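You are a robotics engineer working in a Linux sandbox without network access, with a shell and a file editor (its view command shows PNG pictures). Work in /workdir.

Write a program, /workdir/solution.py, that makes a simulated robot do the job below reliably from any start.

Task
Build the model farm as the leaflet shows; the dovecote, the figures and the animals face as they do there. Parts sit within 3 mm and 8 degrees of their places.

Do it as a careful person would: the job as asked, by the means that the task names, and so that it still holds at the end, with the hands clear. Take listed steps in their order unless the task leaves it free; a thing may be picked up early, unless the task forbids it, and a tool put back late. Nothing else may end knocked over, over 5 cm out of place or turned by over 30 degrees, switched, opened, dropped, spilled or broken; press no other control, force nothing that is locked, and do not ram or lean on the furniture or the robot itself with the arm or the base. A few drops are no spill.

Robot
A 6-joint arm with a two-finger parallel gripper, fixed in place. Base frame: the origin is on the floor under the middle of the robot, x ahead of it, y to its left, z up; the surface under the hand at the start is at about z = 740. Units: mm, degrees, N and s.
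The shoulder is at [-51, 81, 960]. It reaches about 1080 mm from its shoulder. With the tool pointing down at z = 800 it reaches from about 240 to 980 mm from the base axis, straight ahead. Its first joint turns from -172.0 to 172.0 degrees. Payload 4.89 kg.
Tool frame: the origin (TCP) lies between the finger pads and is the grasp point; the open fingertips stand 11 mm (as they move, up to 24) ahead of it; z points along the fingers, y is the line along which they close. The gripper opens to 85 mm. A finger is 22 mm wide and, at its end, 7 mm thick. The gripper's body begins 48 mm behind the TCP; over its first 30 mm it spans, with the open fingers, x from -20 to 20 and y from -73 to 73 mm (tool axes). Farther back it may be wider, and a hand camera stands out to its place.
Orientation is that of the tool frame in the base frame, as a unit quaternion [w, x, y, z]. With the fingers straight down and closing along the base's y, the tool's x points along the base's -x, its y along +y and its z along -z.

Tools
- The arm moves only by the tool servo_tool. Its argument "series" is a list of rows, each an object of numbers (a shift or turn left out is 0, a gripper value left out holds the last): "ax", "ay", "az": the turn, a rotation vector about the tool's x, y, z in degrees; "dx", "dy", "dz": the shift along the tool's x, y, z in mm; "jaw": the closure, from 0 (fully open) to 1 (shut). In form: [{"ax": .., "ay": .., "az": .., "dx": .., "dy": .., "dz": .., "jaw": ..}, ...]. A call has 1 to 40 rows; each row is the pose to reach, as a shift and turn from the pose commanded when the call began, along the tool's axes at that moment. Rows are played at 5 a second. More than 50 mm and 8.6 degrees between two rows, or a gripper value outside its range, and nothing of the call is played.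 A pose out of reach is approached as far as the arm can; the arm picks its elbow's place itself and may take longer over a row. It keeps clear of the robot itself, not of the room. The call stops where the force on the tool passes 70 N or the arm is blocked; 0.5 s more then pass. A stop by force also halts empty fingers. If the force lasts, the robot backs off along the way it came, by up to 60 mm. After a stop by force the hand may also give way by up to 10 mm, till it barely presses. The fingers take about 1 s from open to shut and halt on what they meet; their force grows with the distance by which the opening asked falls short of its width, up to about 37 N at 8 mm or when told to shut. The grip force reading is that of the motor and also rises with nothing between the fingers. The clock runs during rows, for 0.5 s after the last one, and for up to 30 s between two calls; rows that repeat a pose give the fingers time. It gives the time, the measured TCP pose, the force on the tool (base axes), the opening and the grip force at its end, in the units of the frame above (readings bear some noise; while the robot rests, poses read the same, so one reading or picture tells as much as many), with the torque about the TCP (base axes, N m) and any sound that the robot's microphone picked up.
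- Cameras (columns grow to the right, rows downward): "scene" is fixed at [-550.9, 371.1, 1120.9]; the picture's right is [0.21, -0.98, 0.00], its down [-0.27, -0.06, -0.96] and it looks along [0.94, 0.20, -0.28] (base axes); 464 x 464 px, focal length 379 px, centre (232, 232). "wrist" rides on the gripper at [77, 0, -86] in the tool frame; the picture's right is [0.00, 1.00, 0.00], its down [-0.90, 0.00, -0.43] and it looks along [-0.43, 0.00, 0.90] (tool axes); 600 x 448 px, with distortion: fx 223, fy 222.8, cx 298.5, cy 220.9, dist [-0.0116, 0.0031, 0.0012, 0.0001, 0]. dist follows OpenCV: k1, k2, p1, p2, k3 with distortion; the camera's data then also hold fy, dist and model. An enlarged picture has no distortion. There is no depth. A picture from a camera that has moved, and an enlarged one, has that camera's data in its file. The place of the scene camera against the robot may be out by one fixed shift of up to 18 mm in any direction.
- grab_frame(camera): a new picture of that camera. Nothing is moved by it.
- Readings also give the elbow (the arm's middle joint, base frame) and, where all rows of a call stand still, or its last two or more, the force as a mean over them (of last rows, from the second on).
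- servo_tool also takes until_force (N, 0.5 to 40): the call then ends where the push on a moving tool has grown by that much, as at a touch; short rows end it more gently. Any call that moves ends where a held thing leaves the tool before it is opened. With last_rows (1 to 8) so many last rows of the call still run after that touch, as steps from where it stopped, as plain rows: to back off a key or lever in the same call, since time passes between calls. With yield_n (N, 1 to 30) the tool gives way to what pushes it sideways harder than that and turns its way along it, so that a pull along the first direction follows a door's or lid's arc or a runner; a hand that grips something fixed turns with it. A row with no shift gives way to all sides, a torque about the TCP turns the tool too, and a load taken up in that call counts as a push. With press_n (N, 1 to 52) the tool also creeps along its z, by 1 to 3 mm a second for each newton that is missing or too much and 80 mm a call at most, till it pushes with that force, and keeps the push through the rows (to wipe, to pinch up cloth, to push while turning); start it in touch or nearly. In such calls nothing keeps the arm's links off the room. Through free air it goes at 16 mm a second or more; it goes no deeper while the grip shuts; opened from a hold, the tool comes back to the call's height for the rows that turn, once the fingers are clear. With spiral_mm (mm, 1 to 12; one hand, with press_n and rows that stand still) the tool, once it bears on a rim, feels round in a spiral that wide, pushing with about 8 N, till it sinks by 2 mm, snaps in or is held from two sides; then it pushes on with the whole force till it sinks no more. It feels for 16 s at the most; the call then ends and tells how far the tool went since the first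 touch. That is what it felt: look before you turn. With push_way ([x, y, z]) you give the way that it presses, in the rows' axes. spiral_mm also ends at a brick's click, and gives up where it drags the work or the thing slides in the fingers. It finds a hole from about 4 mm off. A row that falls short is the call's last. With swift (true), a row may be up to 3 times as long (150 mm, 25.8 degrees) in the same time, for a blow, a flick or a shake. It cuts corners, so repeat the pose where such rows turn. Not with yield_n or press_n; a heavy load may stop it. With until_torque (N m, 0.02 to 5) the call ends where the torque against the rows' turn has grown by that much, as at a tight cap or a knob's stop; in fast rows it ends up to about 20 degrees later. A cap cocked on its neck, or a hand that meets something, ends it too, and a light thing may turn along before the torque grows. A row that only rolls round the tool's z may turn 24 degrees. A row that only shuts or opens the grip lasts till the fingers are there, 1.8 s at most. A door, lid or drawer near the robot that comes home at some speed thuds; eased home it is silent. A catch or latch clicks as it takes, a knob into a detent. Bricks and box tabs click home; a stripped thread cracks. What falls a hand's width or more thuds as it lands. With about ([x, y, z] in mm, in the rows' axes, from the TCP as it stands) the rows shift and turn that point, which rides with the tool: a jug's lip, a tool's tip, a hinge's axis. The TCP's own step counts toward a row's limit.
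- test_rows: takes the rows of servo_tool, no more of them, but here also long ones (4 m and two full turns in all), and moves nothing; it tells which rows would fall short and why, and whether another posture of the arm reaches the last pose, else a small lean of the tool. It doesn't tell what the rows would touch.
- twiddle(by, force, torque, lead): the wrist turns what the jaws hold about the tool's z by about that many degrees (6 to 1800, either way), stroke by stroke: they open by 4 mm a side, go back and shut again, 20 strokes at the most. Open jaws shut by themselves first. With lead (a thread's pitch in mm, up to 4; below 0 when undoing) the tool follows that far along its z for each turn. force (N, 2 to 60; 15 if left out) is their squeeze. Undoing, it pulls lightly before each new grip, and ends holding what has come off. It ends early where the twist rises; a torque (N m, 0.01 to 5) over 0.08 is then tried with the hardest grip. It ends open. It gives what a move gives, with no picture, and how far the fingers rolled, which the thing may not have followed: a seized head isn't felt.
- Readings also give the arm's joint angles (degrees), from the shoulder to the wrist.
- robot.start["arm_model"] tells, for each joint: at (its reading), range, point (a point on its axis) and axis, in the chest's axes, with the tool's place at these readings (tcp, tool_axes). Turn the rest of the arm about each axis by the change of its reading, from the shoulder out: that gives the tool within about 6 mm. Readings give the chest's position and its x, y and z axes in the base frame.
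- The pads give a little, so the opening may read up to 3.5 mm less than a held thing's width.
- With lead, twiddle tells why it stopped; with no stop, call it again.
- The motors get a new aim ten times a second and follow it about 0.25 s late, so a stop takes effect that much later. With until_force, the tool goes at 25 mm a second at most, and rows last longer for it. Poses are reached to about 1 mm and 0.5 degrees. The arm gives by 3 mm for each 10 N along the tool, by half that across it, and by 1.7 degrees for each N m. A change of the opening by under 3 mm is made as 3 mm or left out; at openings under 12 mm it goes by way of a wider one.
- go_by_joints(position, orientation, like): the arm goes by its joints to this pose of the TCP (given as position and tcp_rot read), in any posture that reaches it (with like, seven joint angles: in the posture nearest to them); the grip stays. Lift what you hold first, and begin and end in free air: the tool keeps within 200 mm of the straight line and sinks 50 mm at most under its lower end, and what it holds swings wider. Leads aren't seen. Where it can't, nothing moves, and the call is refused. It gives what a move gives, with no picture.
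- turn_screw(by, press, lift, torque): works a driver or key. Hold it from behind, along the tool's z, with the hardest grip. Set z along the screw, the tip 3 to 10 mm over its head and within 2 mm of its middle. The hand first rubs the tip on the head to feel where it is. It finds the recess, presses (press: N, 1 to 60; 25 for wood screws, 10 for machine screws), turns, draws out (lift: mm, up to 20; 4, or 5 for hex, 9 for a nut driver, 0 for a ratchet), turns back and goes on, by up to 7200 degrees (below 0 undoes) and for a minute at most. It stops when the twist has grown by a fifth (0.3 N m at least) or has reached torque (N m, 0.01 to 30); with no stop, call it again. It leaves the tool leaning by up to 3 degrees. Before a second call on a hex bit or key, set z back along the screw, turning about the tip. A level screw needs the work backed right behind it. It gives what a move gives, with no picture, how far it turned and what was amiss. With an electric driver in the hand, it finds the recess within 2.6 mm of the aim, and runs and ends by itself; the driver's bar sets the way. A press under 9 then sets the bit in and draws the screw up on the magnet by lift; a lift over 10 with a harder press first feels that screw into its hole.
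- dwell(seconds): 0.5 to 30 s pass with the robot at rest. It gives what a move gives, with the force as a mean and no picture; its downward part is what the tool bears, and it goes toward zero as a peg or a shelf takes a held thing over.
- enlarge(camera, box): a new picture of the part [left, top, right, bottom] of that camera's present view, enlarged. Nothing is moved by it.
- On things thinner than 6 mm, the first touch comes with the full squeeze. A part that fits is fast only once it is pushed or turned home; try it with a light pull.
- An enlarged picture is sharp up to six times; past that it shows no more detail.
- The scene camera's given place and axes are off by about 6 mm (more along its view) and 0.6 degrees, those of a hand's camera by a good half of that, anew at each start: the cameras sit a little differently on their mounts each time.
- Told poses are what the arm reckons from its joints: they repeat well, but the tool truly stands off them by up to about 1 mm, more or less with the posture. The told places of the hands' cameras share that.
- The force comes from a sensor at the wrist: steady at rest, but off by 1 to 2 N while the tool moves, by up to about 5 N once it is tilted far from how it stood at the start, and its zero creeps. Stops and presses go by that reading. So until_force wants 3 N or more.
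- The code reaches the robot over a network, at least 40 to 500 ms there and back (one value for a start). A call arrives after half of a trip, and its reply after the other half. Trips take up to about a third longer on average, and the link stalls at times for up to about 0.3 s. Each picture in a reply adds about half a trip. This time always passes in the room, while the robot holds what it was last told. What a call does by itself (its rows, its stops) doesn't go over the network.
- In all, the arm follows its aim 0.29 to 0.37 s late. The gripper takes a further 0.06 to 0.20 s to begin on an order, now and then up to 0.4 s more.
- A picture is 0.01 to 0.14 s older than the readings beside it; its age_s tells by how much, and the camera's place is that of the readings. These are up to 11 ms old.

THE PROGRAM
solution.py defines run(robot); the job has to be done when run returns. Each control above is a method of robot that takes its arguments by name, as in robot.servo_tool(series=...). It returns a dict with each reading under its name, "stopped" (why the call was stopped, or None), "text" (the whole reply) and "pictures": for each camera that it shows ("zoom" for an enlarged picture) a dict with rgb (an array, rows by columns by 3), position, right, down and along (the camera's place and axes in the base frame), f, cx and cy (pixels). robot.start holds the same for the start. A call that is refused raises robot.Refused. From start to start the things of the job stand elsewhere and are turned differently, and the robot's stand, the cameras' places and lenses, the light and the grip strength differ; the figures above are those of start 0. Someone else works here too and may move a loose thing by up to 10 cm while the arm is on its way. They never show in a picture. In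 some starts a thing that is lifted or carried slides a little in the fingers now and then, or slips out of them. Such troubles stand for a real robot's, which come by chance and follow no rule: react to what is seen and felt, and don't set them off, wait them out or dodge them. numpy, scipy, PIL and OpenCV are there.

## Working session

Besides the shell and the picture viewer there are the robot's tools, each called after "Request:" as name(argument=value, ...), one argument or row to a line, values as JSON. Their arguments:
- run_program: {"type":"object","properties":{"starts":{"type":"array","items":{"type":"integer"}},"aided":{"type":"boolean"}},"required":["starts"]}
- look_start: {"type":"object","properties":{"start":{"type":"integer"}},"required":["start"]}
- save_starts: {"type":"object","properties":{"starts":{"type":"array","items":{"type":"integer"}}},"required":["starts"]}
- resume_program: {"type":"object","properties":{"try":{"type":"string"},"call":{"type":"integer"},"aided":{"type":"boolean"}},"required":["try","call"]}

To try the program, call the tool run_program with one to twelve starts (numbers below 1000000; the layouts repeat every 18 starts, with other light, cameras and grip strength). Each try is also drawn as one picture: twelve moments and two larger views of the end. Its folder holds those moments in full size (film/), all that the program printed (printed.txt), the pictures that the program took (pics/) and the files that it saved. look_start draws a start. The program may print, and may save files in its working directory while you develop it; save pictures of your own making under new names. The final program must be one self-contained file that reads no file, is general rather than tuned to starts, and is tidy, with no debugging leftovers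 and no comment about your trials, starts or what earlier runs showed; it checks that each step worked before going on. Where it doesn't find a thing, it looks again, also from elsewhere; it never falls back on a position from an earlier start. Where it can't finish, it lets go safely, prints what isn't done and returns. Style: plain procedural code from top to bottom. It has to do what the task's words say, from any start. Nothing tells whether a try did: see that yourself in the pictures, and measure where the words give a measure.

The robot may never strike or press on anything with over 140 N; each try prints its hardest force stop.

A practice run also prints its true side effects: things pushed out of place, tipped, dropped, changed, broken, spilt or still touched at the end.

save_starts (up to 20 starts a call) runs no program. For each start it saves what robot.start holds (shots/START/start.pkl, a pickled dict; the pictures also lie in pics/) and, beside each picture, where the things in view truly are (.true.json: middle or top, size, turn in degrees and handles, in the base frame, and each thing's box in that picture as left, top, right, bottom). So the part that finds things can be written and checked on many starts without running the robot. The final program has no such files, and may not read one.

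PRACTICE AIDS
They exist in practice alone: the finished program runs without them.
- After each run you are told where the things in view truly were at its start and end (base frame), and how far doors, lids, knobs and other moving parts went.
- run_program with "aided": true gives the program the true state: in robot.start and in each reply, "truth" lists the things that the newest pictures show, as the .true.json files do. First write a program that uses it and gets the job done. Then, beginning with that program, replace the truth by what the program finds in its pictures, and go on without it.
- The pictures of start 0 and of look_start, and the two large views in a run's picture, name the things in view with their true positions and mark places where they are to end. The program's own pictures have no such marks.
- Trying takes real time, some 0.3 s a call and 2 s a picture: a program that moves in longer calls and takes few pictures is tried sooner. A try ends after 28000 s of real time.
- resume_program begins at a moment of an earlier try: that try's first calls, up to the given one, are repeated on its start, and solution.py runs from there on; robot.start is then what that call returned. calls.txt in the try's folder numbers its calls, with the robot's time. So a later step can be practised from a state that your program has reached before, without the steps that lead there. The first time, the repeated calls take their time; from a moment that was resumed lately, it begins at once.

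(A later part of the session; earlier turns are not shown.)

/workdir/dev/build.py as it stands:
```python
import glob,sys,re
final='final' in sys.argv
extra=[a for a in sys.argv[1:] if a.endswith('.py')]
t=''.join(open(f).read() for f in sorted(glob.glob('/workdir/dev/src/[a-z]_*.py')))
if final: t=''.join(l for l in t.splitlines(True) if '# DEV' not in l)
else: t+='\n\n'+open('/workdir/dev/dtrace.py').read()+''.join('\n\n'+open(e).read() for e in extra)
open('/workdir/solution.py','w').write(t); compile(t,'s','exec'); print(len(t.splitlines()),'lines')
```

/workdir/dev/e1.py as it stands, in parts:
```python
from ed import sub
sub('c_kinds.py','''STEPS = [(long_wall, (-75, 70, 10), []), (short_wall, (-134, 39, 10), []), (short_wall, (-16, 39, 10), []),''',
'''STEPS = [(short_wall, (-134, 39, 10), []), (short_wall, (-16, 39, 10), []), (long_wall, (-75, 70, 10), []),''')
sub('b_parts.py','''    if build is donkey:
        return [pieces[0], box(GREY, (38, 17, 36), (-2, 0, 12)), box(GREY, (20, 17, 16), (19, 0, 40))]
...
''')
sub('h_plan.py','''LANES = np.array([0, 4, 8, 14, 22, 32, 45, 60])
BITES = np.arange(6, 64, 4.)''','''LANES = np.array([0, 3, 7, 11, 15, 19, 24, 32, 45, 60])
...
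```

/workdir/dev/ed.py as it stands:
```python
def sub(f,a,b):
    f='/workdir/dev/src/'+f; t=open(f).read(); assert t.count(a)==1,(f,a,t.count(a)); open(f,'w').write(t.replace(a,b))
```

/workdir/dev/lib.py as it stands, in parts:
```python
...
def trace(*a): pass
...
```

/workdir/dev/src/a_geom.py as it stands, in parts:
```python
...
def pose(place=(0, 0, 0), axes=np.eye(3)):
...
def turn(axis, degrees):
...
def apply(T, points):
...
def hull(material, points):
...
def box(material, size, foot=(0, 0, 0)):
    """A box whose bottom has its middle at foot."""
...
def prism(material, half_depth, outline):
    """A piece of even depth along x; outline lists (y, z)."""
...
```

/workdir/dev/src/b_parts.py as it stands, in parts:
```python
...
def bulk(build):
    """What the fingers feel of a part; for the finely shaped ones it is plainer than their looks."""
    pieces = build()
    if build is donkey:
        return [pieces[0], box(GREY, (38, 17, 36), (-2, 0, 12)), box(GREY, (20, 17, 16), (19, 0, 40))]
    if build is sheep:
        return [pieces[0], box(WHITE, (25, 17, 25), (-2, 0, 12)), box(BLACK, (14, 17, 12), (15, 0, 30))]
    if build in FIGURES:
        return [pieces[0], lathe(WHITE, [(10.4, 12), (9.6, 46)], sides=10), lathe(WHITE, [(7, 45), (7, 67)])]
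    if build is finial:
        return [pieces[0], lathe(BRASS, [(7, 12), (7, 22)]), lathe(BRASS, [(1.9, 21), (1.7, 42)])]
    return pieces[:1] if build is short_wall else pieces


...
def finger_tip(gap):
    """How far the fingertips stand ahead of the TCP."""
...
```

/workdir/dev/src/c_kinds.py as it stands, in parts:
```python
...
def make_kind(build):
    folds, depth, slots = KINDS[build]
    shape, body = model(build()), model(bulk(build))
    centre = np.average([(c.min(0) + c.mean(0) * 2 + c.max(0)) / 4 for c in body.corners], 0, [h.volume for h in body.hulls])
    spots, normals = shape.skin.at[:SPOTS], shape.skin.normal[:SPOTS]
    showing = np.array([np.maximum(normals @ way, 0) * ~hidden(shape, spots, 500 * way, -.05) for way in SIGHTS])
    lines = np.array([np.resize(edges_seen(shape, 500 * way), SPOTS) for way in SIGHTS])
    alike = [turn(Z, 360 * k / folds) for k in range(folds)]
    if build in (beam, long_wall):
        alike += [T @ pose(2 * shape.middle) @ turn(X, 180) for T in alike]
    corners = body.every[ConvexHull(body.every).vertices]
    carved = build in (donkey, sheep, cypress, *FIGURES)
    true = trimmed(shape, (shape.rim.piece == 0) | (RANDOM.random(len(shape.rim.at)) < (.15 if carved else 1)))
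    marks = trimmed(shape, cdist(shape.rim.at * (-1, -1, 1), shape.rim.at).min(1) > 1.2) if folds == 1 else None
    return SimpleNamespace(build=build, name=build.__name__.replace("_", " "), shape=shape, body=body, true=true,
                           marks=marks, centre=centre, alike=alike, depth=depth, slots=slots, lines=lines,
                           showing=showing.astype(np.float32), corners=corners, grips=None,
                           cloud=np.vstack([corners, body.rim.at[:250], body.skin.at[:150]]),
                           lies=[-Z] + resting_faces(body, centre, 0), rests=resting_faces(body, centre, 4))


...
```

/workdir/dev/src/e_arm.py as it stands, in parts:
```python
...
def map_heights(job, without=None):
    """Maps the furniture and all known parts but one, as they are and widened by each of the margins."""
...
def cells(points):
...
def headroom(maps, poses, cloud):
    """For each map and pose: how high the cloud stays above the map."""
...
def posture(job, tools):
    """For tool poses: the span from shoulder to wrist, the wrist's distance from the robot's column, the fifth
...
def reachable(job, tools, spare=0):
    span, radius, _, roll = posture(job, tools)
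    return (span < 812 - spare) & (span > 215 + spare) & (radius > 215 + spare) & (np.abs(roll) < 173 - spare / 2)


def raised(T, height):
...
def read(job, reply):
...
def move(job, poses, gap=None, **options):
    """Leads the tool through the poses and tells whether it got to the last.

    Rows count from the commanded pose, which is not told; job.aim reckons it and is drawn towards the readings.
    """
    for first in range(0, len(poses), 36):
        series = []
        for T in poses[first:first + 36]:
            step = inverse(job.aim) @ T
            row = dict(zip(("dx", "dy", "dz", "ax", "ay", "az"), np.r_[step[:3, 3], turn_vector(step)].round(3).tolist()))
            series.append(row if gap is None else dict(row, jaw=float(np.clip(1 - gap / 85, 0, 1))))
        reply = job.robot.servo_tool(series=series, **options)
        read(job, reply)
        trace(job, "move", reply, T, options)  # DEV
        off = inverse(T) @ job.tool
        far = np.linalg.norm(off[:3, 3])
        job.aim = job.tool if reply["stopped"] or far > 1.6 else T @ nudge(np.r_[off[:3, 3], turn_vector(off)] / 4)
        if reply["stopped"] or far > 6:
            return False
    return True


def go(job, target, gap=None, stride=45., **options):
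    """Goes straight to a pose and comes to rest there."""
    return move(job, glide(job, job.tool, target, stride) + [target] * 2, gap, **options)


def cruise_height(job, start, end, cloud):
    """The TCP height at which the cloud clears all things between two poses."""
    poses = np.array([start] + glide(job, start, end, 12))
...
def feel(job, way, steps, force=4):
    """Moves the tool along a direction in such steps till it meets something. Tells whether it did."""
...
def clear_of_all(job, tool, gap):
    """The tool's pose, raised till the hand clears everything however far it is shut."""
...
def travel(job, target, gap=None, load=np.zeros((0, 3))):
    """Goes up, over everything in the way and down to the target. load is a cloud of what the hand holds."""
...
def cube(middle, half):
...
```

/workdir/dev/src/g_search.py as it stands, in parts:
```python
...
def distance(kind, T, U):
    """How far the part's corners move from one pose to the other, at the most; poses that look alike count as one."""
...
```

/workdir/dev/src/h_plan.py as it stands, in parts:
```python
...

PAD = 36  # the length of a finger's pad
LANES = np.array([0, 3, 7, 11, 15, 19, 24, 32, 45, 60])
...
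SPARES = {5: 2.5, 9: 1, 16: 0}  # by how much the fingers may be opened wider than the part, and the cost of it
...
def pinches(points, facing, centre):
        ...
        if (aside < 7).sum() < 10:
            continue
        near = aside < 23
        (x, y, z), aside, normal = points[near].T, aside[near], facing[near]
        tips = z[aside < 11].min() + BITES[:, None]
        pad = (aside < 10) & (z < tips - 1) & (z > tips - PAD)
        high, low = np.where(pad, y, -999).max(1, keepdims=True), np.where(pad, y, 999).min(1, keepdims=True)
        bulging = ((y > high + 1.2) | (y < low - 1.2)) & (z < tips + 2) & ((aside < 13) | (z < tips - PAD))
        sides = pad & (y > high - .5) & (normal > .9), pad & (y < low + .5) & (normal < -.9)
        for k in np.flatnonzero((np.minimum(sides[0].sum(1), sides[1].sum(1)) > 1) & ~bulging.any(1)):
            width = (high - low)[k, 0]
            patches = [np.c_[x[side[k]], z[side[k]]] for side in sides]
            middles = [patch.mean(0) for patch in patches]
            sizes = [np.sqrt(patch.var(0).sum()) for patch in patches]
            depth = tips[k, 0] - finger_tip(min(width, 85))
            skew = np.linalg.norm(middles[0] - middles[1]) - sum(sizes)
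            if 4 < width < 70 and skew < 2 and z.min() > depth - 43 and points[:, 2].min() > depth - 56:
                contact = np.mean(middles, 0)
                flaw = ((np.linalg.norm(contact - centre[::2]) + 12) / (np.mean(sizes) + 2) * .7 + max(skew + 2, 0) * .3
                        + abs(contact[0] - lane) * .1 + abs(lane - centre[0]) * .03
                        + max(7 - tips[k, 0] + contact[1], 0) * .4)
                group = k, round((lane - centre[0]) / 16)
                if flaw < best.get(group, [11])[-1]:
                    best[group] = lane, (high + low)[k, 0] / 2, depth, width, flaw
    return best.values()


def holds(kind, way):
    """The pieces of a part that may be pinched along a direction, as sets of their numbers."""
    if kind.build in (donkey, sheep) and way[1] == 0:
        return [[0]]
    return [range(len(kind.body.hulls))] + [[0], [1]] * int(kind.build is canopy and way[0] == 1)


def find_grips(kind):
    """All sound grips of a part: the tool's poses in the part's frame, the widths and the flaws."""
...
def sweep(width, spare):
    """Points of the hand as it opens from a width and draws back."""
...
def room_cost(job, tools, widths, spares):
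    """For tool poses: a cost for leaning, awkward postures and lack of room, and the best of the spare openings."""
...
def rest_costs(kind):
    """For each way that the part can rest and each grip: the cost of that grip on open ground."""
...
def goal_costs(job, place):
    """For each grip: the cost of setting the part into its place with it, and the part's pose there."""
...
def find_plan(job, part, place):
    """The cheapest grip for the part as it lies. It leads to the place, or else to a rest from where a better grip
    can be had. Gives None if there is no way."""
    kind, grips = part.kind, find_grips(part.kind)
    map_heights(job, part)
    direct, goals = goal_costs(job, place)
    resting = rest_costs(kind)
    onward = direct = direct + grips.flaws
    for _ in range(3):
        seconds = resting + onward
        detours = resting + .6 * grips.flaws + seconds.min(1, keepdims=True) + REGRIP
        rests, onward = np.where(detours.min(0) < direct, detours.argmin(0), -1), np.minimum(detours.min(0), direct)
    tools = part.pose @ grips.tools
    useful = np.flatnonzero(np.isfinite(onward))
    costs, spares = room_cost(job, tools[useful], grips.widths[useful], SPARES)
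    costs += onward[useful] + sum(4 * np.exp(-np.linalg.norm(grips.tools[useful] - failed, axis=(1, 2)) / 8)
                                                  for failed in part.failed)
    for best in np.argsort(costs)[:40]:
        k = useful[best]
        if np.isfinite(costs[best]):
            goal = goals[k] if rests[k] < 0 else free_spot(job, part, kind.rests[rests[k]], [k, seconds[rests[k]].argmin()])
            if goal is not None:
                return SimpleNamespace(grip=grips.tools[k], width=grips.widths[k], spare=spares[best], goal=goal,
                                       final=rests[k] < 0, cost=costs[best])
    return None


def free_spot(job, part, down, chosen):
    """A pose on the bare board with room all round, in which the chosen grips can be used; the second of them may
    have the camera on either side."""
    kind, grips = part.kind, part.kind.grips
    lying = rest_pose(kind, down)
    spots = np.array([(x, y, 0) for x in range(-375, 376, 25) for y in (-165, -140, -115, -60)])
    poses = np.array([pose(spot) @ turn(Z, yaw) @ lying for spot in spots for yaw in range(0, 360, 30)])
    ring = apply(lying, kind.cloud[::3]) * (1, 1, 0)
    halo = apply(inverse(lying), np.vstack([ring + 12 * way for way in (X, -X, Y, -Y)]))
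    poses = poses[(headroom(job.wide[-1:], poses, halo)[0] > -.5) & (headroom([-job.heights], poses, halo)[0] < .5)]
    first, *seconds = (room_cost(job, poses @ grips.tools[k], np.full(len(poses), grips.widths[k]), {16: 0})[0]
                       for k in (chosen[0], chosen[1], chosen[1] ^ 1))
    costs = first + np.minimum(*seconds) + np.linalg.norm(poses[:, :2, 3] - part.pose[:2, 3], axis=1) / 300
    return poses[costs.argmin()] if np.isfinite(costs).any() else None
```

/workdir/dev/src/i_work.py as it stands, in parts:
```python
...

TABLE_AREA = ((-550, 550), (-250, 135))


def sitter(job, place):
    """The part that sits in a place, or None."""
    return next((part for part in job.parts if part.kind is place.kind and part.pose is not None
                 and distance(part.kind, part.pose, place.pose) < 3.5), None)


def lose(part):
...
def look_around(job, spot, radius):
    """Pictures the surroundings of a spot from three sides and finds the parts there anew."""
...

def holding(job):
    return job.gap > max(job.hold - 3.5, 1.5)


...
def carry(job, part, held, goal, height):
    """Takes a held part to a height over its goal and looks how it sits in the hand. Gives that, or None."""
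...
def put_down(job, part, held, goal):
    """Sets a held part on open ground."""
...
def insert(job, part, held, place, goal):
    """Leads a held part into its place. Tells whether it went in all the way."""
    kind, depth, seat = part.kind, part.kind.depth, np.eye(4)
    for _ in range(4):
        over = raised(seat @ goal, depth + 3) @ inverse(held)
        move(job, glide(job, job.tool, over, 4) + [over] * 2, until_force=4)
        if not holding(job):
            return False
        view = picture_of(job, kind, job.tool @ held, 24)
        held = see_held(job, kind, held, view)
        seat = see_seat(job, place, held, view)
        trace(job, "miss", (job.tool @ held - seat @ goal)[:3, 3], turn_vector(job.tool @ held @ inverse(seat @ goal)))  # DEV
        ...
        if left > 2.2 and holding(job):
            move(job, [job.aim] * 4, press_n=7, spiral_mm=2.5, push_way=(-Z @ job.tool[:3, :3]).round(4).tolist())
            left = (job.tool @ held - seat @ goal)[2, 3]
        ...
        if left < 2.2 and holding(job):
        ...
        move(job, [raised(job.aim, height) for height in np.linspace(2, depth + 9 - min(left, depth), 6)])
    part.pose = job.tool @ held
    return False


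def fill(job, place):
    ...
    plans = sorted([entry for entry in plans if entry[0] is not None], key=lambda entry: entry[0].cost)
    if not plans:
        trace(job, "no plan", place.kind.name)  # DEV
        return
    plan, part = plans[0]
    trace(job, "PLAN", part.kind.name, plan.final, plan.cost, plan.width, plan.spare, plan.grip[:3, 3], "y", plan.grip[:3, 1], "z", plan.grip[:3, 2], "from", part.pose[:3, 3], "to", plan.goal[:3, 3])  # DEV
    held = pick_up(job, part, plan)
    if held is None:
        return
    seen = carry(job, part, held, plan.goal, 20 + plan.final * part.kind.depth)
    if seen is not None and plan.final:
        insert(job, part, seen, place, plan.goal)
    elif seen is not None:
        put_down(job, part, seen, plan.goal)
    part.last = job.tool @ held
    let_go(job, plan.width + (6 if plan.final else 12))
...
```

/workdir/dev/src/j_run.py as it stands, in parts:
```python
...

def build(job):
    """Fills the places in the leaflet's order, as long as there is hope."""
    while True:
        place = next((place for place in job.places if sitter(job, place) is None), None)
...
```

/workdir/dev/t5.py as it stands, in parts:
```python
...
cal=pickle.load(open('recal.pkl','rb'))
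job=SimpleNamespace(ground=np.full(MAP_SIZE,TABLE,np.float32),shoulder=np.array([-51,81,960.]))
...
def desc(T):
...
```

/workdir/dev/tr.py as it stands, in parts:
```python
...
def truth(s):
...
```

Request:
run_program(
  starts=[7,17],
)

```text
start 7: the program ran to its end; ended at 180 s after 87 calls; force stops 0; side effects: none; picture: runs/017_start7/film.png
truly, at the start (base frame, mm): long barn wall middle [353.0, 686.0, 789.0], turned -45.0 degrees; short barn wall middle [213.0, 818.0, 746.0], turned 58.0 degrees; short barn wall middle [219.0, 714.0, 789.0], turned -45.0 degrees; barn post middle [269.0, 672.0, 788.0], turned -45.0 degrees; barn post middle [304.0, 636.0, 788.0], turned -45.0 degrees; clay donkey middle [345.0, 596.0, 780.0], turned -45.0 degrees; barn beam middle [287.0, 396.0, 758.0], turned -53.0 degrees; barn roof middle [205.0, 549.0, 779.0], turned 28.0 degrees; dovecote foot middle [693.0, 325.0, 782.0], turned -45.0 degrees; dovecote loft middle [527.0, 187.0, 777.0], turned -45.0 degrees; dovecote roof middle [548.0, 94.0, 775.0], turned -100.0 degrees; brass finial middle [486.0, 226.0, 773.0], turned -76.0 degrees; model cypress middle [813.0, 226.0, 807.0], turned -45.0 degrees; model cypress middle [764.0, 177.0, 807.0], turned -45.0 degrees; model well middle [749.0, 269.0, 768.0], turned -45.0 degrees; well canopy middle [621.0, 43.0, 759.0], turned -91.0 degrees
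truly, at the end (base frame, mm): long barn wall middle [353.0, 686.0, 789.0], turned -45.0 degrees; short barn wall middle [213.0, 818.0, 746.0], turned 58.0 degrees; short barn wall middle [219.0, 714.0, 789.0], turned -45.0 degrees; barn post middle [269.0, 672.0, 788.0], turned -45.0 degrees; barn post middle [304.0, 636.0, 788.0], turned -45.0 degrees; clay donkey middle [360.0, 613.0, 768.0], turned -44.0 degrees; barn beam middle [298.0, 404.0, 758.0], turned -53.0 degrees; barn roof middle [205.0, 549.0, 779.0], turned 28.0 degrees; dovecote foot middle [693.0, 325.0, 782.0], turned -45.0 degrees; dovecote loft middle [527.0, 187.0, 777.0], turned -45.0 degrees; dovecote roof middle [548.0, 94.0, 775.0], turned -100.0 degrees; brass finial middle [486.0, 226.0, 773.0], turned -76.0 degrees; model cypress middle [813.0, 226.0, 807.0], turned -45.0 degrees; model cypress middle [764.0, 177.0, 807.0], turned -45.0 degrees; model well middle [749.0, 269.0, 768.0], turned -45.0 degrees; well canopy middle [621.0, 43.0, 759.0], turned -91.0 degrees

start 17: the program ran to its end; ended at 229 s after 111 calls; force stops 0; side effects: none; picture: runs/017_start17/film.png
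truly, at the start (base frame, mm): long barn wall middle [318.0, 721.0, 789.0], turned -45.0 degrees; short barn wall middle [237.0, 803.0, 789.0], turned -45.0 degrees; short barn wall middle [184.0, 750.0, 789.0], turned -45.0 degrees; barn post middle [233.0, 707.0, 788.0], turned -45.0 degrees; barn post middle [269.0, 672.0, 788.0], turned -45.0 degrees; clay donkey middle [362.0, 328.0, 780.0], turned 89.0 degrees; barn beam middle [233.0, 440.0, 758.0], turned 48.0 degrees; barn roof middle [70.0, 623.0, 779.0], turned 68.0 degrees; dovecote foot middle [658.0, 361.0, 782.0], turned -45.0 degrees; dovecote loft middle [491.0, 223.0, 777.0], turned -45.0 degrees; dovecote roof middle [548.0, 159.0, 775.0], turned -45.0 degrees; brass finial middle [266.0, 352.0, 761.0], turned -5.0 degrees; model cypress middle [778.0, 262.0, 807.0], turned -45.0 degrees; model cypress middle [728.0, 212.0, 807.0], turned -45.0 degrees; model well middle [714.0, 304.0, 768.0], turned -45.0 degrees; well canopy middle [380.0, 199.0, 747.0], turned 97.0 degrees
truly, at the end (base frame, mm): long barn wall middle [318.0, 721.0, 789.0], turned -45.0 degrees; short barn wall middle [237.0, 803.0, 789.0], turned -45.0 degrees; short barn wall middle [184.0, 750.0, 789.0], turned -45.0 degrees; barn post middle [233.0, 707.0, 788.0], turned -45.0 degrees; barn post middle [269.0, 672.0, 788.0], turned -45.0 degrees; clay donkey middle [379.0, 332.0, 780.0], turned 60.0 degrees; barn beam middle [244.0, 430.0, 758.0], turned 48.0 degrees; barn roof middle [70.0, 623.0, 779.0], turned 68.0 degrees; dovecote foot middle [658.0, 361.0, 782.0], turned -45.0 degrees; dovecote loft middle [491.0, 223.0, 777.0], turned -45.0 degrees; dovecote roof middle [548.0, 159.0, 775.0], turned -45.0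 degrees; brass finial middle [266.0, 352.0, 761.0], turned -5.0 degrees; model cypress middle [778.0, 262.0, 807.0], turned -45.0 degrees; model cypress middle [728.0, 212.0, 807.0], turned -45.0 degrees; model well middle [714.0, 304.0, 768.0], turned -45.0 degrees; well canopy middle [380.0, 199.0, 747.0], turned 97.0 degrees
```

```bash
cd /workdir/dev; for s in 7 17; do cat ../runs/017_start$s/probe.txt; grep snap ../runs/017_start$s/trace.txt | tail -16 | tr -d '\n'; echo; done
```

```text
donkey 20 no room
donkey 27 no room
donkey 34 no room
donkey corner z 40 lean 50 True width 49.2 [-1.92 -1.63  4.04]
donkey corner z 46 lean 50 True width 0.0 [ 4.11 -4.65 11.03]
donkey corner z 52 lean 50 True width 0.0 [-1.43 -1.34  2.92]
sheep 20 no room
sheep 25 no room
sheep 30 no room
sheep corner z 35 lean 50 True width 33.6 [ 1.99 -1.02  2.11]
sheep corner z 39 lean 60 True width 33.3 [ 2.76 -0.97  1.97]
touch [-0.22  0.36 -5.75] [ 0.49 -0.21  1.1 ]
dragged [ 1.93 14.35  0.4 ] [-0.12 -2.48  5.52]
beam moved [  2.45  13.01 -12.11]
  snap 33  snap 35  snap 37  snap 39  snap 41  snap 43  snap 45  snap 49  snap 54  snap 59  snap 66  snap 71  snap 80  snap 82  snap 84  snap 86
donkey corner z 20 lean 50 True width 39.5 [-0.11 -0.69  1.56]
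donkey corner z 27 lean 60 True width 42.0 [-0.47 -0.59  0.41]
donkey corner z 34 lean 60 True width 2.5 [-0.4  -0.59  0.44]
donkey corner z 40 lean 60 True width 0.0 [-0.55 -0.55  0.45]
donkey corner z 46 lean 60 True width 0.0 [-0.37 -0.85  0.16]
donkey corner z 52 lean 60 True width 0.0 [-0.42 -0.54  0.25]
sheep 20 no room
sheep 25 no room
sheep corner z 30 lean 50 True width 31.9 [-0.8   0.28  0.32]
sheep corner z 35 lean 50 True width 33.6 [-0.84 -0.18  0.7 ]
sheep corner z 39 lean 50 True width 0.0 [ 0.07 -0.42  1.17]
touch [-0.01 -0.4  -5.72] [-0.14 -0.28  0.5 ]
dragged [14.64  0.48  0.1 ] [-2.35 -0.12  6.02]
beam moved [13.9  10.49 11.99]
  snap 41  snap 43  snap 45  snap 49  snap 55  snap 61  snap 66  snap 71  snap 76  snap 83  snap 88  snap 93  snap 103  snap 105  snap 107  snap 109
```

```bash
cd /workdir/dev; python - <<'E'
import tr
for s in range(18):
    for t in tr.truth(s):
        if 'canopy' in t['name']: print(s,t['tilt'],t['foot_top_z'],t['centre'][2],t['size'])
E
```

```text
0 56 [752.0, 802.0] 777.0 [40.0, 22.0, 57.0]
1 144 [734.0, 793.0] 763.0 [40.0, 22.0, 57.0]
2 78 [742.0, 786.0] 764.0 [40.0, 22.0, 57.0]
3 17 [737.0, 798.0] 768.0 [40.0, 22.0, 57.0]
4 78 [742.0, 775.0] 759.0 [40.0, 22.0, 57.0]
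5 77 [741.0, 775.0] 758.0 [40.0, 22.0, 57.0]
6 78 [730.0, 778.0] 754.0 [40.0, 22.0, 57.0]
7 79 [743.0, 775.0] 759.0 [40.0, 22.0, 57.0]
8 94 [739.0, 780.0] 759.0 [40.0, 22.0, 57.0]
9 144 [734.0, 793.0] 763.0 [40.0, 22.0, 57.0]
10 79 [731.0, 763.0] 747.0 [40.0, 22.0, 57.0]
11 144 [734.0, 793.0] 763.0 [40.0, 22.0, 57.0]
12 144 [734.0, 793.0] 763.0 [40.0, 22.0, 57.0]
13 78 [742.0, 775.0] 758.0 [40.0, 22.0, 57.0]
14 144 [734.0, 793.0] 763.0 [40.0, 22.0, 57.0]
15 0 [740.0, 797.0] 768.0 [40.0, 22.0, 57.0]
16 144 [734.0, 793.0] 763.0 [40.0, 22.0, 57.0]
17 79 [730.0, 763.0] 747.0 [40.0, 22.0, 57.0]
```

```bash
cd /workdir/dev; cat > e2.py <<'E'
from ed import sub
sub('b_parts.py','''    if build is donkey:
        return [pieces[0], box(GREY, (38, 17, 36), (-2, 0, 12)), box(GREY, (20, 17, 16), (19, 0, 40))]
    if build is sheep:
        return [pieces[0], box(WHITE, (25, 17, 25), (-2, 0, 12)), box(BLACK, (14, 17, 12), (15, 0, 30))]
''','''    if build in (donkey, sheep):
        half, top = (24, 56) if build is donkey else (16, 42)
        profile = [(-.8 * half, 12), (-.8 * half, top * .84), (half - 7, top), (half, top), (half + 5, top * .89),
                   (half + 5, top * .79), (.7 * half, 12)]
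        return [pieces[0], hull(GREY, [(x, y, z) for x, z in profile for y in (-8.5, 8.5)])]
    if build is canopy:
        return pieces[:2] + [prism(TILE, 20, [(-11, 42), (11, 42), (-11, 49), (11, 49), (0, 57)])]
''')
sub('h_plan.py','''    if kind.build in (donkey, sheep) and way[1] == 0:
        return [[0]]
    return [range(len(kind.body.hulls))] + [[0], [1]] * int(kind.build is canopy and way[0] == 1)
''','''    return [range(len(kind.body.hulls))] + [[0], [1]] * int(kind.build is canopy and way[0] == 1)
''')
sub('h_plan.py','(normal > .9), pad & (y < low + .5) & (normal < -.9)','(normal > .96), pad & (y < low + .5) & (normal < -.96)')
E
python e2.py
(python t5.py v 1 0 2 3 > p_a.out 2>&1 &) ; python t5.py 4 7 9 14 16 > p_b.out 2>&1; sleep 12; head -23 p_a.out; tail -n +24 p_a.out | grep -v " c[0-8]\.[0-9]";  cat p_b.out
```

```text
1 40s
   short wall c0.7 w38+16 at[ 0.  0. 43.] pick lean0@0 cam-180 put lean0@0 cam0 2.7s
   short wall c0.7 w12+16 at[ 0.  0. 44.] pick lean0@0 cam-72 put lean0@0 cam-90 0.2s
   long wall c0.7 w12+16 at[ 0.  0. 44.] pick lean0@0 cam180 put lean0@0 cam180 2.1s
   post c2.0 w14+16 at[ 0. 11. 42.] pick lean0@0 cam180 put lean0@0 cam-90 1.8s
   post c2.0 w14+16 at[11.  0. 42.] pick lean0@0 cam-0 put lean0@0 cam-90 0.3s
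   donkey c6.1 w17+16 at[ 6.  0. 73.] pick lean0@0 cam-180 put lean0@0 cam180 3.9s
   beam c3.0 w18+16 at[ 0.  0. 31.] pick lean0@0 cam-3 put lean0@0 cam180 2.1s
   barn roof c2.9 w18+16 at[ 0.  0. 57.] pick lean0@0 cam-67 put lean0@0 cam0 1.3s
   well c5.7 w38+16 at[-4. -0. 42.] pick lean15@180 cam-0 put lean15@-180 cam0 2.4s
   dovecote foot c2.9 w48+16 at[ 0. -4. 45.] pick lean15@-90 cam90 put lean15@-90 cam90 2.5s
   canopy c26.7 w40+16 at[ 0. 24. 35.] pick lean25@-71 cam109 put lean30@-0 cam-0 REST[  -5. -165.] t90 2.2s
   canopy c11.2 w40+16 at[-0. 19. 56.] pick lean30@180 cam-0 put lean60@-90 cam-90 0.2s
   dovecote loft c1.1 w48+16 at[-0. -0. 37.] pick lean0@0 cam-3 put lean0@0 cam180 2.4s
   dovecote roof c2.7 w56+16 at[-0.  0. 33.] pick lean0@0 cam-137 put lean0@0 cam0 1.9s
   finial c4.3 w14+16 at[-0. -0. 41.] pick lean0@0 cam-101 put lean0@0 cam-0 1.5s
   cypress c12.1 w24+16 at[ 6.  0. 71.] pick lean15@-179 cam1 put lean15@180 cam-0 3.8s
   cypress c7.9 w24+16 at[-2. -6. 50.] pick lean30@-105 cam75 put lean30@-15 cam165 0.5s
   sheep c1.9 w34+16 at[ 4.  0. 40.] pick lean0@0 cam-90 put lean0@0 cam-90 1.4s
   shepherd c1.4 w19+16 at[-0. -0. 44.] pick lean0@0 cam-39 put lean0@0 cam-72 2.3s
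   flower seller c4.5 w14+16 at[-0. -0. 73.] pick lean0@0 cam-72 put lean0@0 cam-72 2.1s
   hen keeper c3.4 w19+16 at[-0. -0. 44.] pick lean0@0 cam-36 put lean0@0 cam-36 2.2s
0 7s
   short wall c15.5 w38+16 at[-21.   0.  49.] pick lean45@163 cam-17 put lean45@-180 cam180 0.2s
   short wall c24.9 w38+16 at[-23.   0.  26.] pick lean0@0 cam-27 put lean0@0 cam60 REST[-356.  -83.] t90 0.2s
   short wall c13.5 w38+16 at[-23.   0.  51.] pick lean45@-120 cam-120 put lean45@-0 cam180 0.2s
2 7s
   canopy c31.8 w4+5 at[ 14. -23.  27.] pick lean17@-113 cam167 put lean15@180 cam180 REST[  45. -165.] t90 0.3s
   canopy c11.2 w40+16 at[ -0. -19.  56.] pick lean30@180 cam-0 put lean60@-90 cam-90 0.2s
3 7s
   beam c33.5 w12+9 at[ -7. -29.   6.] pick lean45@178 cam178 put lean45@-0 cam180 REST[ -75. -171.] t90 0.4s
   beam c9.8 w18+16 at[-12.   0.  22.] pick lean45@90 cam-90 put lean45@-180 cam180 0.4s
4 41s
   short wall c16.6 w38+16 at[23.  0. 47.] pick lean30@164 cam164 put lean60@-0 cam180
   short wall c13.3 w38+16 at[23.  0. 45.] pick lean45@165 cam-15 put lean45@-0 cam0
   canopy c9.5 w40+16 at[-0. 17. 62.] pick lean35@-128 cam-128 put lean45@-90 cam90
7 7s
   short wall c13.3 w38+16 at[23.  0. 45.] pick lean45@-161 cam19 put lean45@-0 cam0
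   canopy c10.1 w40+16 at[ -0. -19.  56.] pick lean20@-136 cam-136 put lean60@-90 cam90
9 6s
   short wall c13.3 w38+16 at[23.  0. 45.] pick lean45@-170 cam10 put lean45@-0 cam0
   short wall c9.6 w12+16 at[ 0. 16. 43.] pick lean45@-176 cam4 put lean45@-90 cam-90
   beam NONE
   canopy c28.5 w4+16 at[14. 21. 15.] pick lean40@-147 cam-147 put lean15@30 cam-150 REST[  39. -142.] t90
   canopy c11.2 w40+16 at[-0. 19. 56.] pick lean30@-150 cam-150 put lean60@-90 cam90
14 6s
   donkey c29.0 w48+16 at[  5. -22.  45.] pick lean31@-91 cam-91 put lean60@-0 cam180 REST[-200. -171.] t0
   canopy c27.2 w40+16 at[ -0. -21.  34.] pick lean10@23 cam-157 put lean45@-60 cam-60 REST[  23. -204.] t90
   canopy c11.2 w40+16 at[ -0. -19.  56.] pick lean30@120 cam120 put lean60@-90 cam90
16 7s
   beam c18.8 w18+5 at[-10.   0. -20.] pick lean45@2 cam-178 put lean45@180 cam0
   canopy c28.5 w40+16 at[ 0. 22. 36.] pick lean25@-64 cam-64 put lean30@-30 cam150 REST[  14. -188.] t90
   canopy c13.4 w40+16 at[ 0. 18. 63.] pick lean45@150 cam-30 put lean45@-90 cam-90
```

```bash
cd /workdir/dev; cat > e3.py <<'E'
from ed import sub
sub('c_kinds.py','''    centre = np.average([(c.min(0) + c.mean(0) * 2 + c.max(0)) / 4 for c in body.corners], 0, [h.volume for h in body.hulls])
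''','''    centre = np.average([(c.min(0) + c.mean(0) * 2 + c.max(0)) / 4 for c in body.corners], 0, [h.area for h in body.hulls])
''')
sub('h_plan.py','abs(contact[0] - lane) * .1 +','abs(contact[0] - lane) * .25 +')
E
python e3.py; cat > t8.py <<'E'
exec(open('t5.py').read().split("verbose=")[0])
s=int(sys.argv[1]); i=int(sys.argv[2]); job.farm=cal[s][0]
for p,T,pl,n in zip(job.parts,pickle.load(open(f'ref/poses{s}.pkl','rb')),job.places,range(99)): p.pose=T if n>=i else pl.pose
part,place=job.parts[i],job.places[i]; map_heights(job,part); g=find_grips(part.kind)
print(part.pose, len(g.tools)); direct,goals=goal_costs(job,place); tools=part.pose@g.tools
c,sp=room_cost(job,tools,g.widths,SPARES)
lean=np.degrees(np.arccos(-tools[:,2,2])); fit=reachable(job,tools,6)
sel=np.flatnonzero((lean<float(sys.argv[3]))&np.isfinite(direct))
for k in sel[np.argsort((c+g.flaws+direct)[sel])][:25]:
    print(g.tools[k][:3,3].round(),desc(tools[k]),'w',g.widths[k],f'flaw{g.flaws[k]:.1f} goal{direct[k]:.1f} pick{c[k]:.1f}',sp[k],fit[k],np.round(posture(job,tools[k])[0]),headroom(job.wide,tools[k][None],sweep(g.widths[k],9))[:,0])
E
python t8.py 16 6 20
```

```text
[[  -1.     -0.03    0.   -121.2 ]
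 [  -0.03    1.      0.   -238.39]
 [  -0.      0.     -1.      0.74]
 [   0.      0.      0.      1.  ]] 6304
[-39.   0. -21.] lean15@-178 cam-178 w 18 flaw10.7 goal2.3 pickinf 5 False 167.0 [ 4.22  2.34 -2.46]
[-39.   0. -21.] lean15@-178 cam2 w 18 flaw10.7 goal2.3 pickinf 5 False 167.0 [ 4.22  2.34 -2.46]
[-40.   0. -19.] lean15@-178 cam-178 w 18 flaw8.8 goal3.0 pickinf 5 False 166.0 [ 2.29  0.41 -4.39]
[-40.   0. -19.] lean15@-178 cam2 w 18 flaw8.8 goal3.0 pickinf 5 False 166.0 [ 2.29  0.41 -4.39]
[-40.   0. -17.] lean15@-178 cam-178 w 18 flaw7.9 goal5.2 pickinf 5 False 166.0 [ 0.36 -1.53 -6.32]
[-40.   0. -17.] lean15@-178 cam2 w 18 flaw7.9 goal5.2 pickinf 5 False 166.0 [ 0.36 -1.53 -6.32]
[-18.   0. -21.] lean15@-178 cam-178 w 18 flaw7.8 goal0.8 pickinf 5 False 168.0 [7.37 2.3  2.3 ]
[-18.   0. -21.] lean15@-178 cam2 w 18 flaw7.8 goal0.8 pickinf 5 False 168.0 [7.37 2.3  2.3 ]
[-18.   0. -19.] lean15@-178 cam-178 w 18 flaw6.2 goal0.8 pickinf 5 False 167.0 [5.44 0.37 0.37]
[-18.   0. -19.] lean15@-178 cam2 w 18 flaw6.2 goal0.8 pickinf 5 False 167.0 [5.44 0.37 0.37]
[-19.  -0. -17.] lean15@-178 cam-178 w 18 flaw5.4 goal0.8 pickinf 5 False 167.0 [ 3.51 -1.57 -1.57]
[-19.  -0. -17.] lean15@-178 cam2 w 18 flaw5.4 goal0.8 pickinf 5 False 167.0 [ 3.51 -1.57 -1.57]
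[-19.  -0. -15.] lean15@-178 cam-178 w 18 flaw4.8 goal0.8 pickinf 5 False 166.0 [ 1.09 -3.98 -3.98]
[-19.  -0. -15.] lean15@-178 cam2 w 18 flaw4.8 goal0.8 pickinf 5 False 166.0 [ 1.09 -3.98 -3.98]
[-20.  -0. -12.] lean15@-178 cam-178 w 18 flaw3.9 goal0.8 pickinf 5 False 166.0 [-1.8  -6.88 -6.88]
[-20.  -0. -12.] lean15@-178 cam2 w 18 flaw3.9 goal0.8 pickinf 5 False 166.0 [-1.8  -6.88 -6.88]
[-21.  -0.  -9.] lean15@-178 cam-178 w 18 flaw3.7 goal0.8 pickinf 5 False 165.0 [-4.7  -9.78 -9.78]
[-21.  -0.  -9.] lean15@-178 cam2 w 18 flaw3.7 goal0.8 pickinf 5 False 165.0 [-4.7  -9.78 -9.78]
[-22.  -0.  -6.] lean15@-178 cam-178 w 18 flaw3.7 goal0.8 pickinf 5 False 165.0 [ -7.6  -12.67 -12.67]
[-22.  -0.  -6.] lean15@-178 cam2 w 18 flaw3.7 goal0.8 pickinf 5 False 165.0 [ -7.6  -12.67 -12.67]
[-23.  -0.  -2.] lean15@-178 cam-178 w 18 flaw3.7 goal3.9 pickinf 5 False 164.0 [-11.46 -16.54 -17.35]
[-23.  -0.  -2.] lean15@-178 cam2 w 18 flaw3.7 goal3.9 pickinf 5 False 164.0 [-11.46 -16.54 -17.35]
[-25.  -0.   7.] lean15@-178 cam-178 w 18 flaw3.7 goal7.8 pickinf 5 False 163.0 [-23.35 -25.23 -26.04]
[-25.  -0.   7.] lean15@-178 cam2 w 18 flaw3.7 goal7.8 pickinf 5 False 163.0 [-23.35 -25.23 -26.04]
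[ -4.  -0. -21.] lean15@-178 cam-178 w 18 flaw5.6 goal0.8 pickinf 5 False 170.0 [7.42 2.34 2.34]
```

```bash
cd /workdir/dev; cat > e4.py <<'E'
from ed import sub
sub('e_arm.py','(span > 215 + spare) & (radius > 215 + spare)','(span > 195 + spare) & (radius > 215 + spare)')
sub('h_plan.py','''            goal = goals[k] if rests[k] < 0 else free_spot(job, part, kind.rests[rests[k]], [k, seconds[rests[k]].argmin()])
''','''            goal = goals[k] if rests[k] < 0 else free_spot(job, part, kind.rests[rests[k]], [k, seconds[rests[k]].argmin()])
''')
sub('h_plan.py','''                return SimpleNamespace(grip=grips.tools[k], width=grips.widths[k], spare=spares[best], goal=goal,
                                       final=rests[k] < 0, cost=costs[best])''','''                return SimpleNamespace(number=k, grip=grips.tools[k], width=grips.widths[k], spare=spares[best],
                                       goal=goal, final=rests[k] < 0, cost=costs[best])''')
sub('h_plan.py','''    """A pose on the bare board with room all round, in which the chosen grips can be used; the second of them may
    have the camera on either side."""''','''    """A pose on the bare board with room all round, in which the two chosen grips can be used; the second of them
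    may have the camera on either side."""''')
sub('h_plan.py','''np.linalg.norm(poses[:, :2, 3] - part.pose[:2, 3], axis=1) / 300
    return poses[costs.argmin()] if np.isfinite(costs).any() else None
''','''np.linalg.norm(poses[:, :2, 3], axis=1) / 200
    return poses[costs.argmin()] if np.isfinite(costs).any() else None


def find_slide(job, part, place):
    """For a part that is hemmed in: the shift along the ground after which it can be gripped best, or None."""
    start, best = part.pose, (np.inf, None)
    map_heights(job, part)
    level = job.heights.take(cells(apply(start, part.kind.centre)))
    for length, heading in itertools.product((10, 25), range(0, 360, 45)):
        shift = apply(turn(Z, heading), length * X)
        path = np.array([pose(shift * share) @ start for share in (.3, .6, 1)])
        below = job.heights.take(cells(cube(apply(path[-1], part.kind.centre), 12)))
        if headroom([job.heights], path, part.kind.cloud).min() > -2.5 and on_table(apply(path[-1], part.kind.centre), 14):
            part.pose = path[-1]
            plan = find_plan(job, part, place)
            if plan is not None:
                best = min(best, (plan.cost + length / 10 + np.abs(below - level).mean(), shift), key=lambda entry: entry[0])
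    part.pose = start
    return best[1]


def on_table(point, margin):
    return all(low + margin < value < high - margin for value, (low, high) in zip(point, TABLE_AREA))
''')
sub('h_plan.py','''PAD = 36 ''','''TABLE_AREA = ((-560, 550), (-254, 135))
PAD = 36 ''')
sub('i_work.py','''TABLE_AREA = ((-550, 550), (-250, 135))


''','''''')
sub('i_work.py','''distance(part.kind, part.pose, place.pose) < 3.5), None)''','''distance(part.kind, part.pose, place.pose) < 3.2), None)''')
sub('i_work.py','''def holding(job):''','''def slide(job, part, shift):
    """Presses on a part with the shut fingertips and draws it along the ground."""
    points = apply(part.pose, part.kind.body.skin.at)
    middle = apply(part.pose, part.kind.centre)
    top = np.r_[middle[:2], points[np.linalg.norm((points - middle)[:, :2], axis=1) < 8, 2].max()]
    tools = np.array([pose(top + Z * 11 * np.sin(np.radians(abs(lean)))) @ turn(Z, yaw) @ turn(Y, 180 + lean)
                      @ pose(-finger_tip(0) * Z) for yaw in range(0, 360, 15) for lean in (0, -15, 15, -30, 30)])
    costs = sum(room_cost(job, pose(step + 3 * Z) @ tools, np.zeros(len(tools), int), {0: 0})[0] for step in (0 * X, shift))
    tool = tools[costs.argmin()]
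    lose(part)
    if np.isfinite(costs).any() and travel(job, clear_of_all(job, raised(tool, 25), job.gap), 0):
        if go(job, raised(tool, 5), stride=5, until_force=4) and feel(job, -Z, [.7] * 14, 3):
            move(job, [pose(shift * share) @ job.tool for share in (0, 0, .2, .4, .6, .8, 1, 1)], press_n=5,
                 push_way=downwards(job))
        go(job, raised(job.tool, 50), stride=10)


def downwards(job):
    return (-Z @ job.aim[:3, :3]).round(4).tolist()


def holding(job):''')
sub('i_work.py','push_way=(-Z @ job.tool[:3, :3]).round(4).tolist())','push_way=downwards(job))')
sub('i_work.py','''    for _ in range(4):
        over =''','''    for _ in range(3):
        over =''')
sub('i_work.py','''    part.pose = job.tool @ held
    return False
''','''    return False


def set_aside(job, part, held, plan):
    """Puts a held part down on open ground, in the way that its grip allows best."""
    down = part.kind.rests[rest_costs(part.kind)[:, plan.number].argmin()]
    spot = free_spot(job, part, down, [plan.number] * 2)
    held = None if spot is None else carry(job, part, held, spot, 20)
    if held is not None:
        put_down(job, part, held, spot)
''')
sub('i_work.py','''    if not plans:
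        trace(job, "no plan", place.kind.name)  # DEV
        return
''','''    if not plans:
        trace(job, "no plan", place.kind.name)  # DEV
        for part in [part for part in parts if part.pose is not None][:1]:
            shift = find_slide(job, part, place)
            trace(job, "slide", shift)  # DEV
            if shift is not None:
                slide(job, part, shift)
        return
''')
sub('i_work.py','''    if seen is not None and plan.final:
        insert(job, part, seen, place, plan.goal)
    elif seen is not None:
        put_down(job, part, seen, plan.goal)
''','''    if seen is not None and not plan.final:
        put_down(job, part, seen, plan.goal)
    elif seen is not None and not insert(job, part, seen, place, plan.goal) and holding(job):
        part.failed.append(plan.grip)
        set_aside(job, part, seen, plan)
''')
sub('j_run.py','''    build(job)
    look_around(job, np.zeros(2), 140)
''','''    for _ in range(3):
        build(job)
        look_around(job, np.zeros(2), 140)
        if all(sitter(job, place) or place.tries > 7 for place in job.places):
            break
''')
E
python e4.py; python build.py; cat > pt.sh <<'E'
#!/bin/bash
# pt.sh RUN [pattern]
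grep -E "${2:-PLAN|there|gripped|held|seat|miss|down|spiral|no plan|slide|choose}" /workdir/runs/$1/trace.txt | sed -E 's/ real [0-9]+ cpu [0-9]+//; s/  +/ /g' | cut -c1-190
E
chmod +x pt.sh
```

```text
1731 lines
```

Request:
run_program(
  starts=[5,17,1],
)

```text
start 5: the program ran to its end; ended at 1920 s after 996 calls; force stops 0; side effects: none; picture: runs/018_start5/film.png
truly, at the start (base frame, mm): long barn wall middle [354.0, 686.0, 789.0], turned -45.0 degrees; short barn wall middle [272.0, 767.0, 789.0], turned -45.0 degrees; short barn wall middle [193.0, 727.0, 789.0], turned -46.0 degrees; barn post middle [269.0, 672.0, 788.0], turned -45.0 degrees; barn post middle [304.0, 636.0, 788.0], turned -45.0 degrees; clay donkey middle [288.0, 529.0, 780.0], turned -3.0 degrees; barn beam middle [359.0, 349.0, 758.0], turned -22.0 degrees; barn roof middle [153.0, 609.0, 779.0], turned 123.0 degrees; dovecote foot middle [693.0, 325.0, 782.0], turned -45.0 degrees; dovecote loft middle [527.0, 187.0, 777.0], turned -45.0 degrees; dovecote roof middle [583.0, 124.0, 775.0], turned -45.0 degrees; brass finial middle [424.0, 265.0, 773.0], turned -24.0 degrees; model cypress middle [813.0, 226.0, 807.0], turned -45.0 degrees; model cypress middle [764.0, 177.0, 807.0], turned -45.0 degrees; model well middle [750.0, 269.0, 768.0], turned -45.0 degrees; well canopy middle [626.0, 14.0, 758.0], turned 162.0 degrees
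truly, at the end (base frame, mm): long barn wall middle [491.0, 536.0, 799.0], turned -45.0 degrees; short barn wall middle [511.0, 472.0, 799.0], turned 135.0 degrees; short barn wall middle [428.0, 556.0, 799.0], turned -45.0 degrees; barn post middle [398.0, 526.0, 798.0], turned -134.0 degrees; barn post middle [481.0, 443.0, 798.0], turned -135.0 degrees; clay donkey middle [461.0, 503.0, 790.0], turned -45.0 degrees; barn beam middle [440.0, 484.0, 831.0], turned -45.0 degrees; barn roof middle [466.0, 511.0, 857.0], turned -45.0 degrees; dovecote foot middle [583.0, 408.0, 792.0], turned -45.0 degrees; dovecote loft middle [527.0, 187.0, 777.0], turned -45.0 degrees; dovecote roof middle [583.0, 124.0, 775.0], turned -45.0 degrees; brass finial middle [424.0, 265.0, 773.0], turned -24.0 degrees; model cypress middle [813.0, 226.0, 807.0], turned -45.0 degrees; model cypress middle [764.0, 177.0, 807.0], turned -45.0 degrees; model well middle [496.0, 365.0, 778.0], turned -46.0 degrees; well canopy middle [494.0, 363.0, 808.0], turned 134.0 degrees
Not done: canopy, dovecote loft, dovecote roof, finial, cypress, cypress, sheep, shepherd, flower seller, hen keeper

start 17: the program ran to its end; ended at 1916 s after 1098 calls; force stops 0; side effects: none; picture: runs/018_start17/film.png
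truly, at the start (base frame, mm): long barn wall middle [318.0, 721.0, 789.0], turned -45.0 degrees; short barn wall middle [237.0, 803.0, 789.0], turned -45.0 degrees; short barn wall middle [184.0, 750.0, 789.0], turned -45.0 degrees; barn post middle [233.0, 707.0, 788.0], turned -45.0 degrees; barn post middle [269.0, 672.0, 788.0], turned -45.0 degrees; clay donkey middle [362.0, 328.0, 780.0], turned 89.0 degrees; barn beam middle [233.0, 440.0, 758.0], turned 48.0 degrees; barn roof middle [70.0, 623.0, 779.0], turned 68.0 degrees; dovecote foot middle [658.0, 361.0, 782.0], turned -45.0 degrees; dovecote loft middle [491.0, 223.0, 777.0], turned -45.0 degrees; dovecote roof middle [548.0, 159.0, 775.0], turned -45.0 degrees; brass finial middle [266.0, 352.0, 761.0], turned -5.0 degrees; model cypress middle [778.0, 262.0, 807.0], turned -45.0 degrees; model cypress middle [728.0, 212.0, 807.0], turned -45.0 degrees; model well middle [714.0, 304.0, 768.0], turned -45.0 degrees; well canopy middle [380.0, 199.0, 747.0], turned 97.0 degrees
truly, at the end (base frame, mm): long barn wall middle [452.0, 572.0, 799.0], turned -45.0 degrees; short barn wall middle [472.0, 509.0, 799.0], turned 135.0 degrees; short barn wall middle [388.0, 593.0, 799.0], turned -45.0 degrees; barn post middle [442.0, 479.0, 798.0], turned -45.0 degrees; barn post middle [359.0, 562.0, 798.0], turned 45.0 degrees; clay donkey middle [422.0, 539.0, 790.0], turned -45.0 degrees; barn beam middle [400.0, 520.0, 831.0], turned 135.0 degrees; barn roof middle [426.0, 547.0, 857.0], turned 135.0 degrees; dovecote foot middle [544.0, 445.0, 792.0], turned -45.0 degrees; dovecote loft middle [544.0, 445.0, 839.0], turned -45.0 degrees; dovecote roof middle [545.0, 444.0, 879.0], turned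 -135.0 degrees; brass finial middle [544.0, 444.0, 912.0], turned -154.0 degrees; model cypress middle [518.0, 495.0, 817.0], turned -45.0 degrees; model cypress middle [588.0, 416.0, 817.0], turned 135.0 degrees; model well middle [457.0, 401.0, 778.0], turned -45.0 degrees; well canopy middle [457.0, 400.0, 808.0], turned 135.0 degrees
Not done: canopy

start 1: the program ran to its end; ended at 1610 s after 581 calls; force stops 0; side effects: none; picture: runs/018_start1/film.png
truly, at the start (base frame, mm): long barn wall middle [459.0, 721.0, 789.0], turned -45.0 degrees; short barn wall middle [378.0, 803.0, 789.0], turned -45.0 degrees; short barn wall middle [274.0, 738.0, 789.0], turned -27.0 degrees; barn post middle [375.0, 707.0, 788.0], turned -45.0 degrees; barn post middle [410.0, 672.0, 788.0], turned -45.0 degrees; clay donkey middle [451.0, 631.0, 780.0], turned -45.0 degrees; barn beam middle [420.0, 352.0, 758.0], turned -48.0 degrees; barn roof middle [330.0, 572.0, 779.0], turned 68.0 degrees; dovecote foot middle [799.0, 361.0, 782.0], turned -45.0 degrees; dovecote loft middle [677.0, 230.0, 777.0], turned 132.0 degrees; dovecote roof middle [656.0, 126.0, 775.0], turned -2.0 degrees; brass finial middle [503.0, 340.0, 773.0], turned -53.0 degrees; model cypress middle [919.0, 262.0, 807.0], turned -45.0 degrees; model cypress middle [870.0, 212.0, 807.0], turned -45.0 degrees; model well middle [856.0, 304.0, 768.0], turned -45.0 degrees; well canopy middle [726.0, 34.0, 763.0], turned -25.0 degrees
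truly, at the end (base frame, mm): long barn wall middle [594.0, 573.0, 799.0], turned -45.0 degrees; short barn wall middle [614.0, 510.0, 799.0], turned 136.0 degrees; short barn wall middle [530.0, 593.0, 799.0], turned -45.0 degrees; barn post middle [500.0, 563.0, 798.0], turned 45.0 degrees; barn post middle [584.0, 480.0, 798.0], turned -135.0 degrees; clay donkey middle [564.0, 539.0, 790.0], turned -45.0 degrees; barn beam middle [543.0, 521.0, 831.0], turned -45.0 degrees; barn roof middle [568.0, 549.0, 857.0], turned -45.0 degrees; dovecote foot middle [686.0, 445.0, 792.0], turned -45.0 degrees; dovecote loft middle [685.0, 446.0, 839.0], turned -45.0 degrees; dovecote roof middle [685.0, 446.0, 879.0], turned 45.0 degrees; brass finial middle [686.0, 445.0, 912.0], turned -175.0 degrees; model cypress middle [729.0, 416.0, 817.0], turned 135.0 degrees; model cypress middle [499.0, 372.0, 807.0], turned 150.0 degrees; model well middle [599.0, 401.0, 778.0], turned 135.0 degrees; well canopy middle [598.0, 400.0, 808.0], turned 135.0 degrees
Not done: cypress
```

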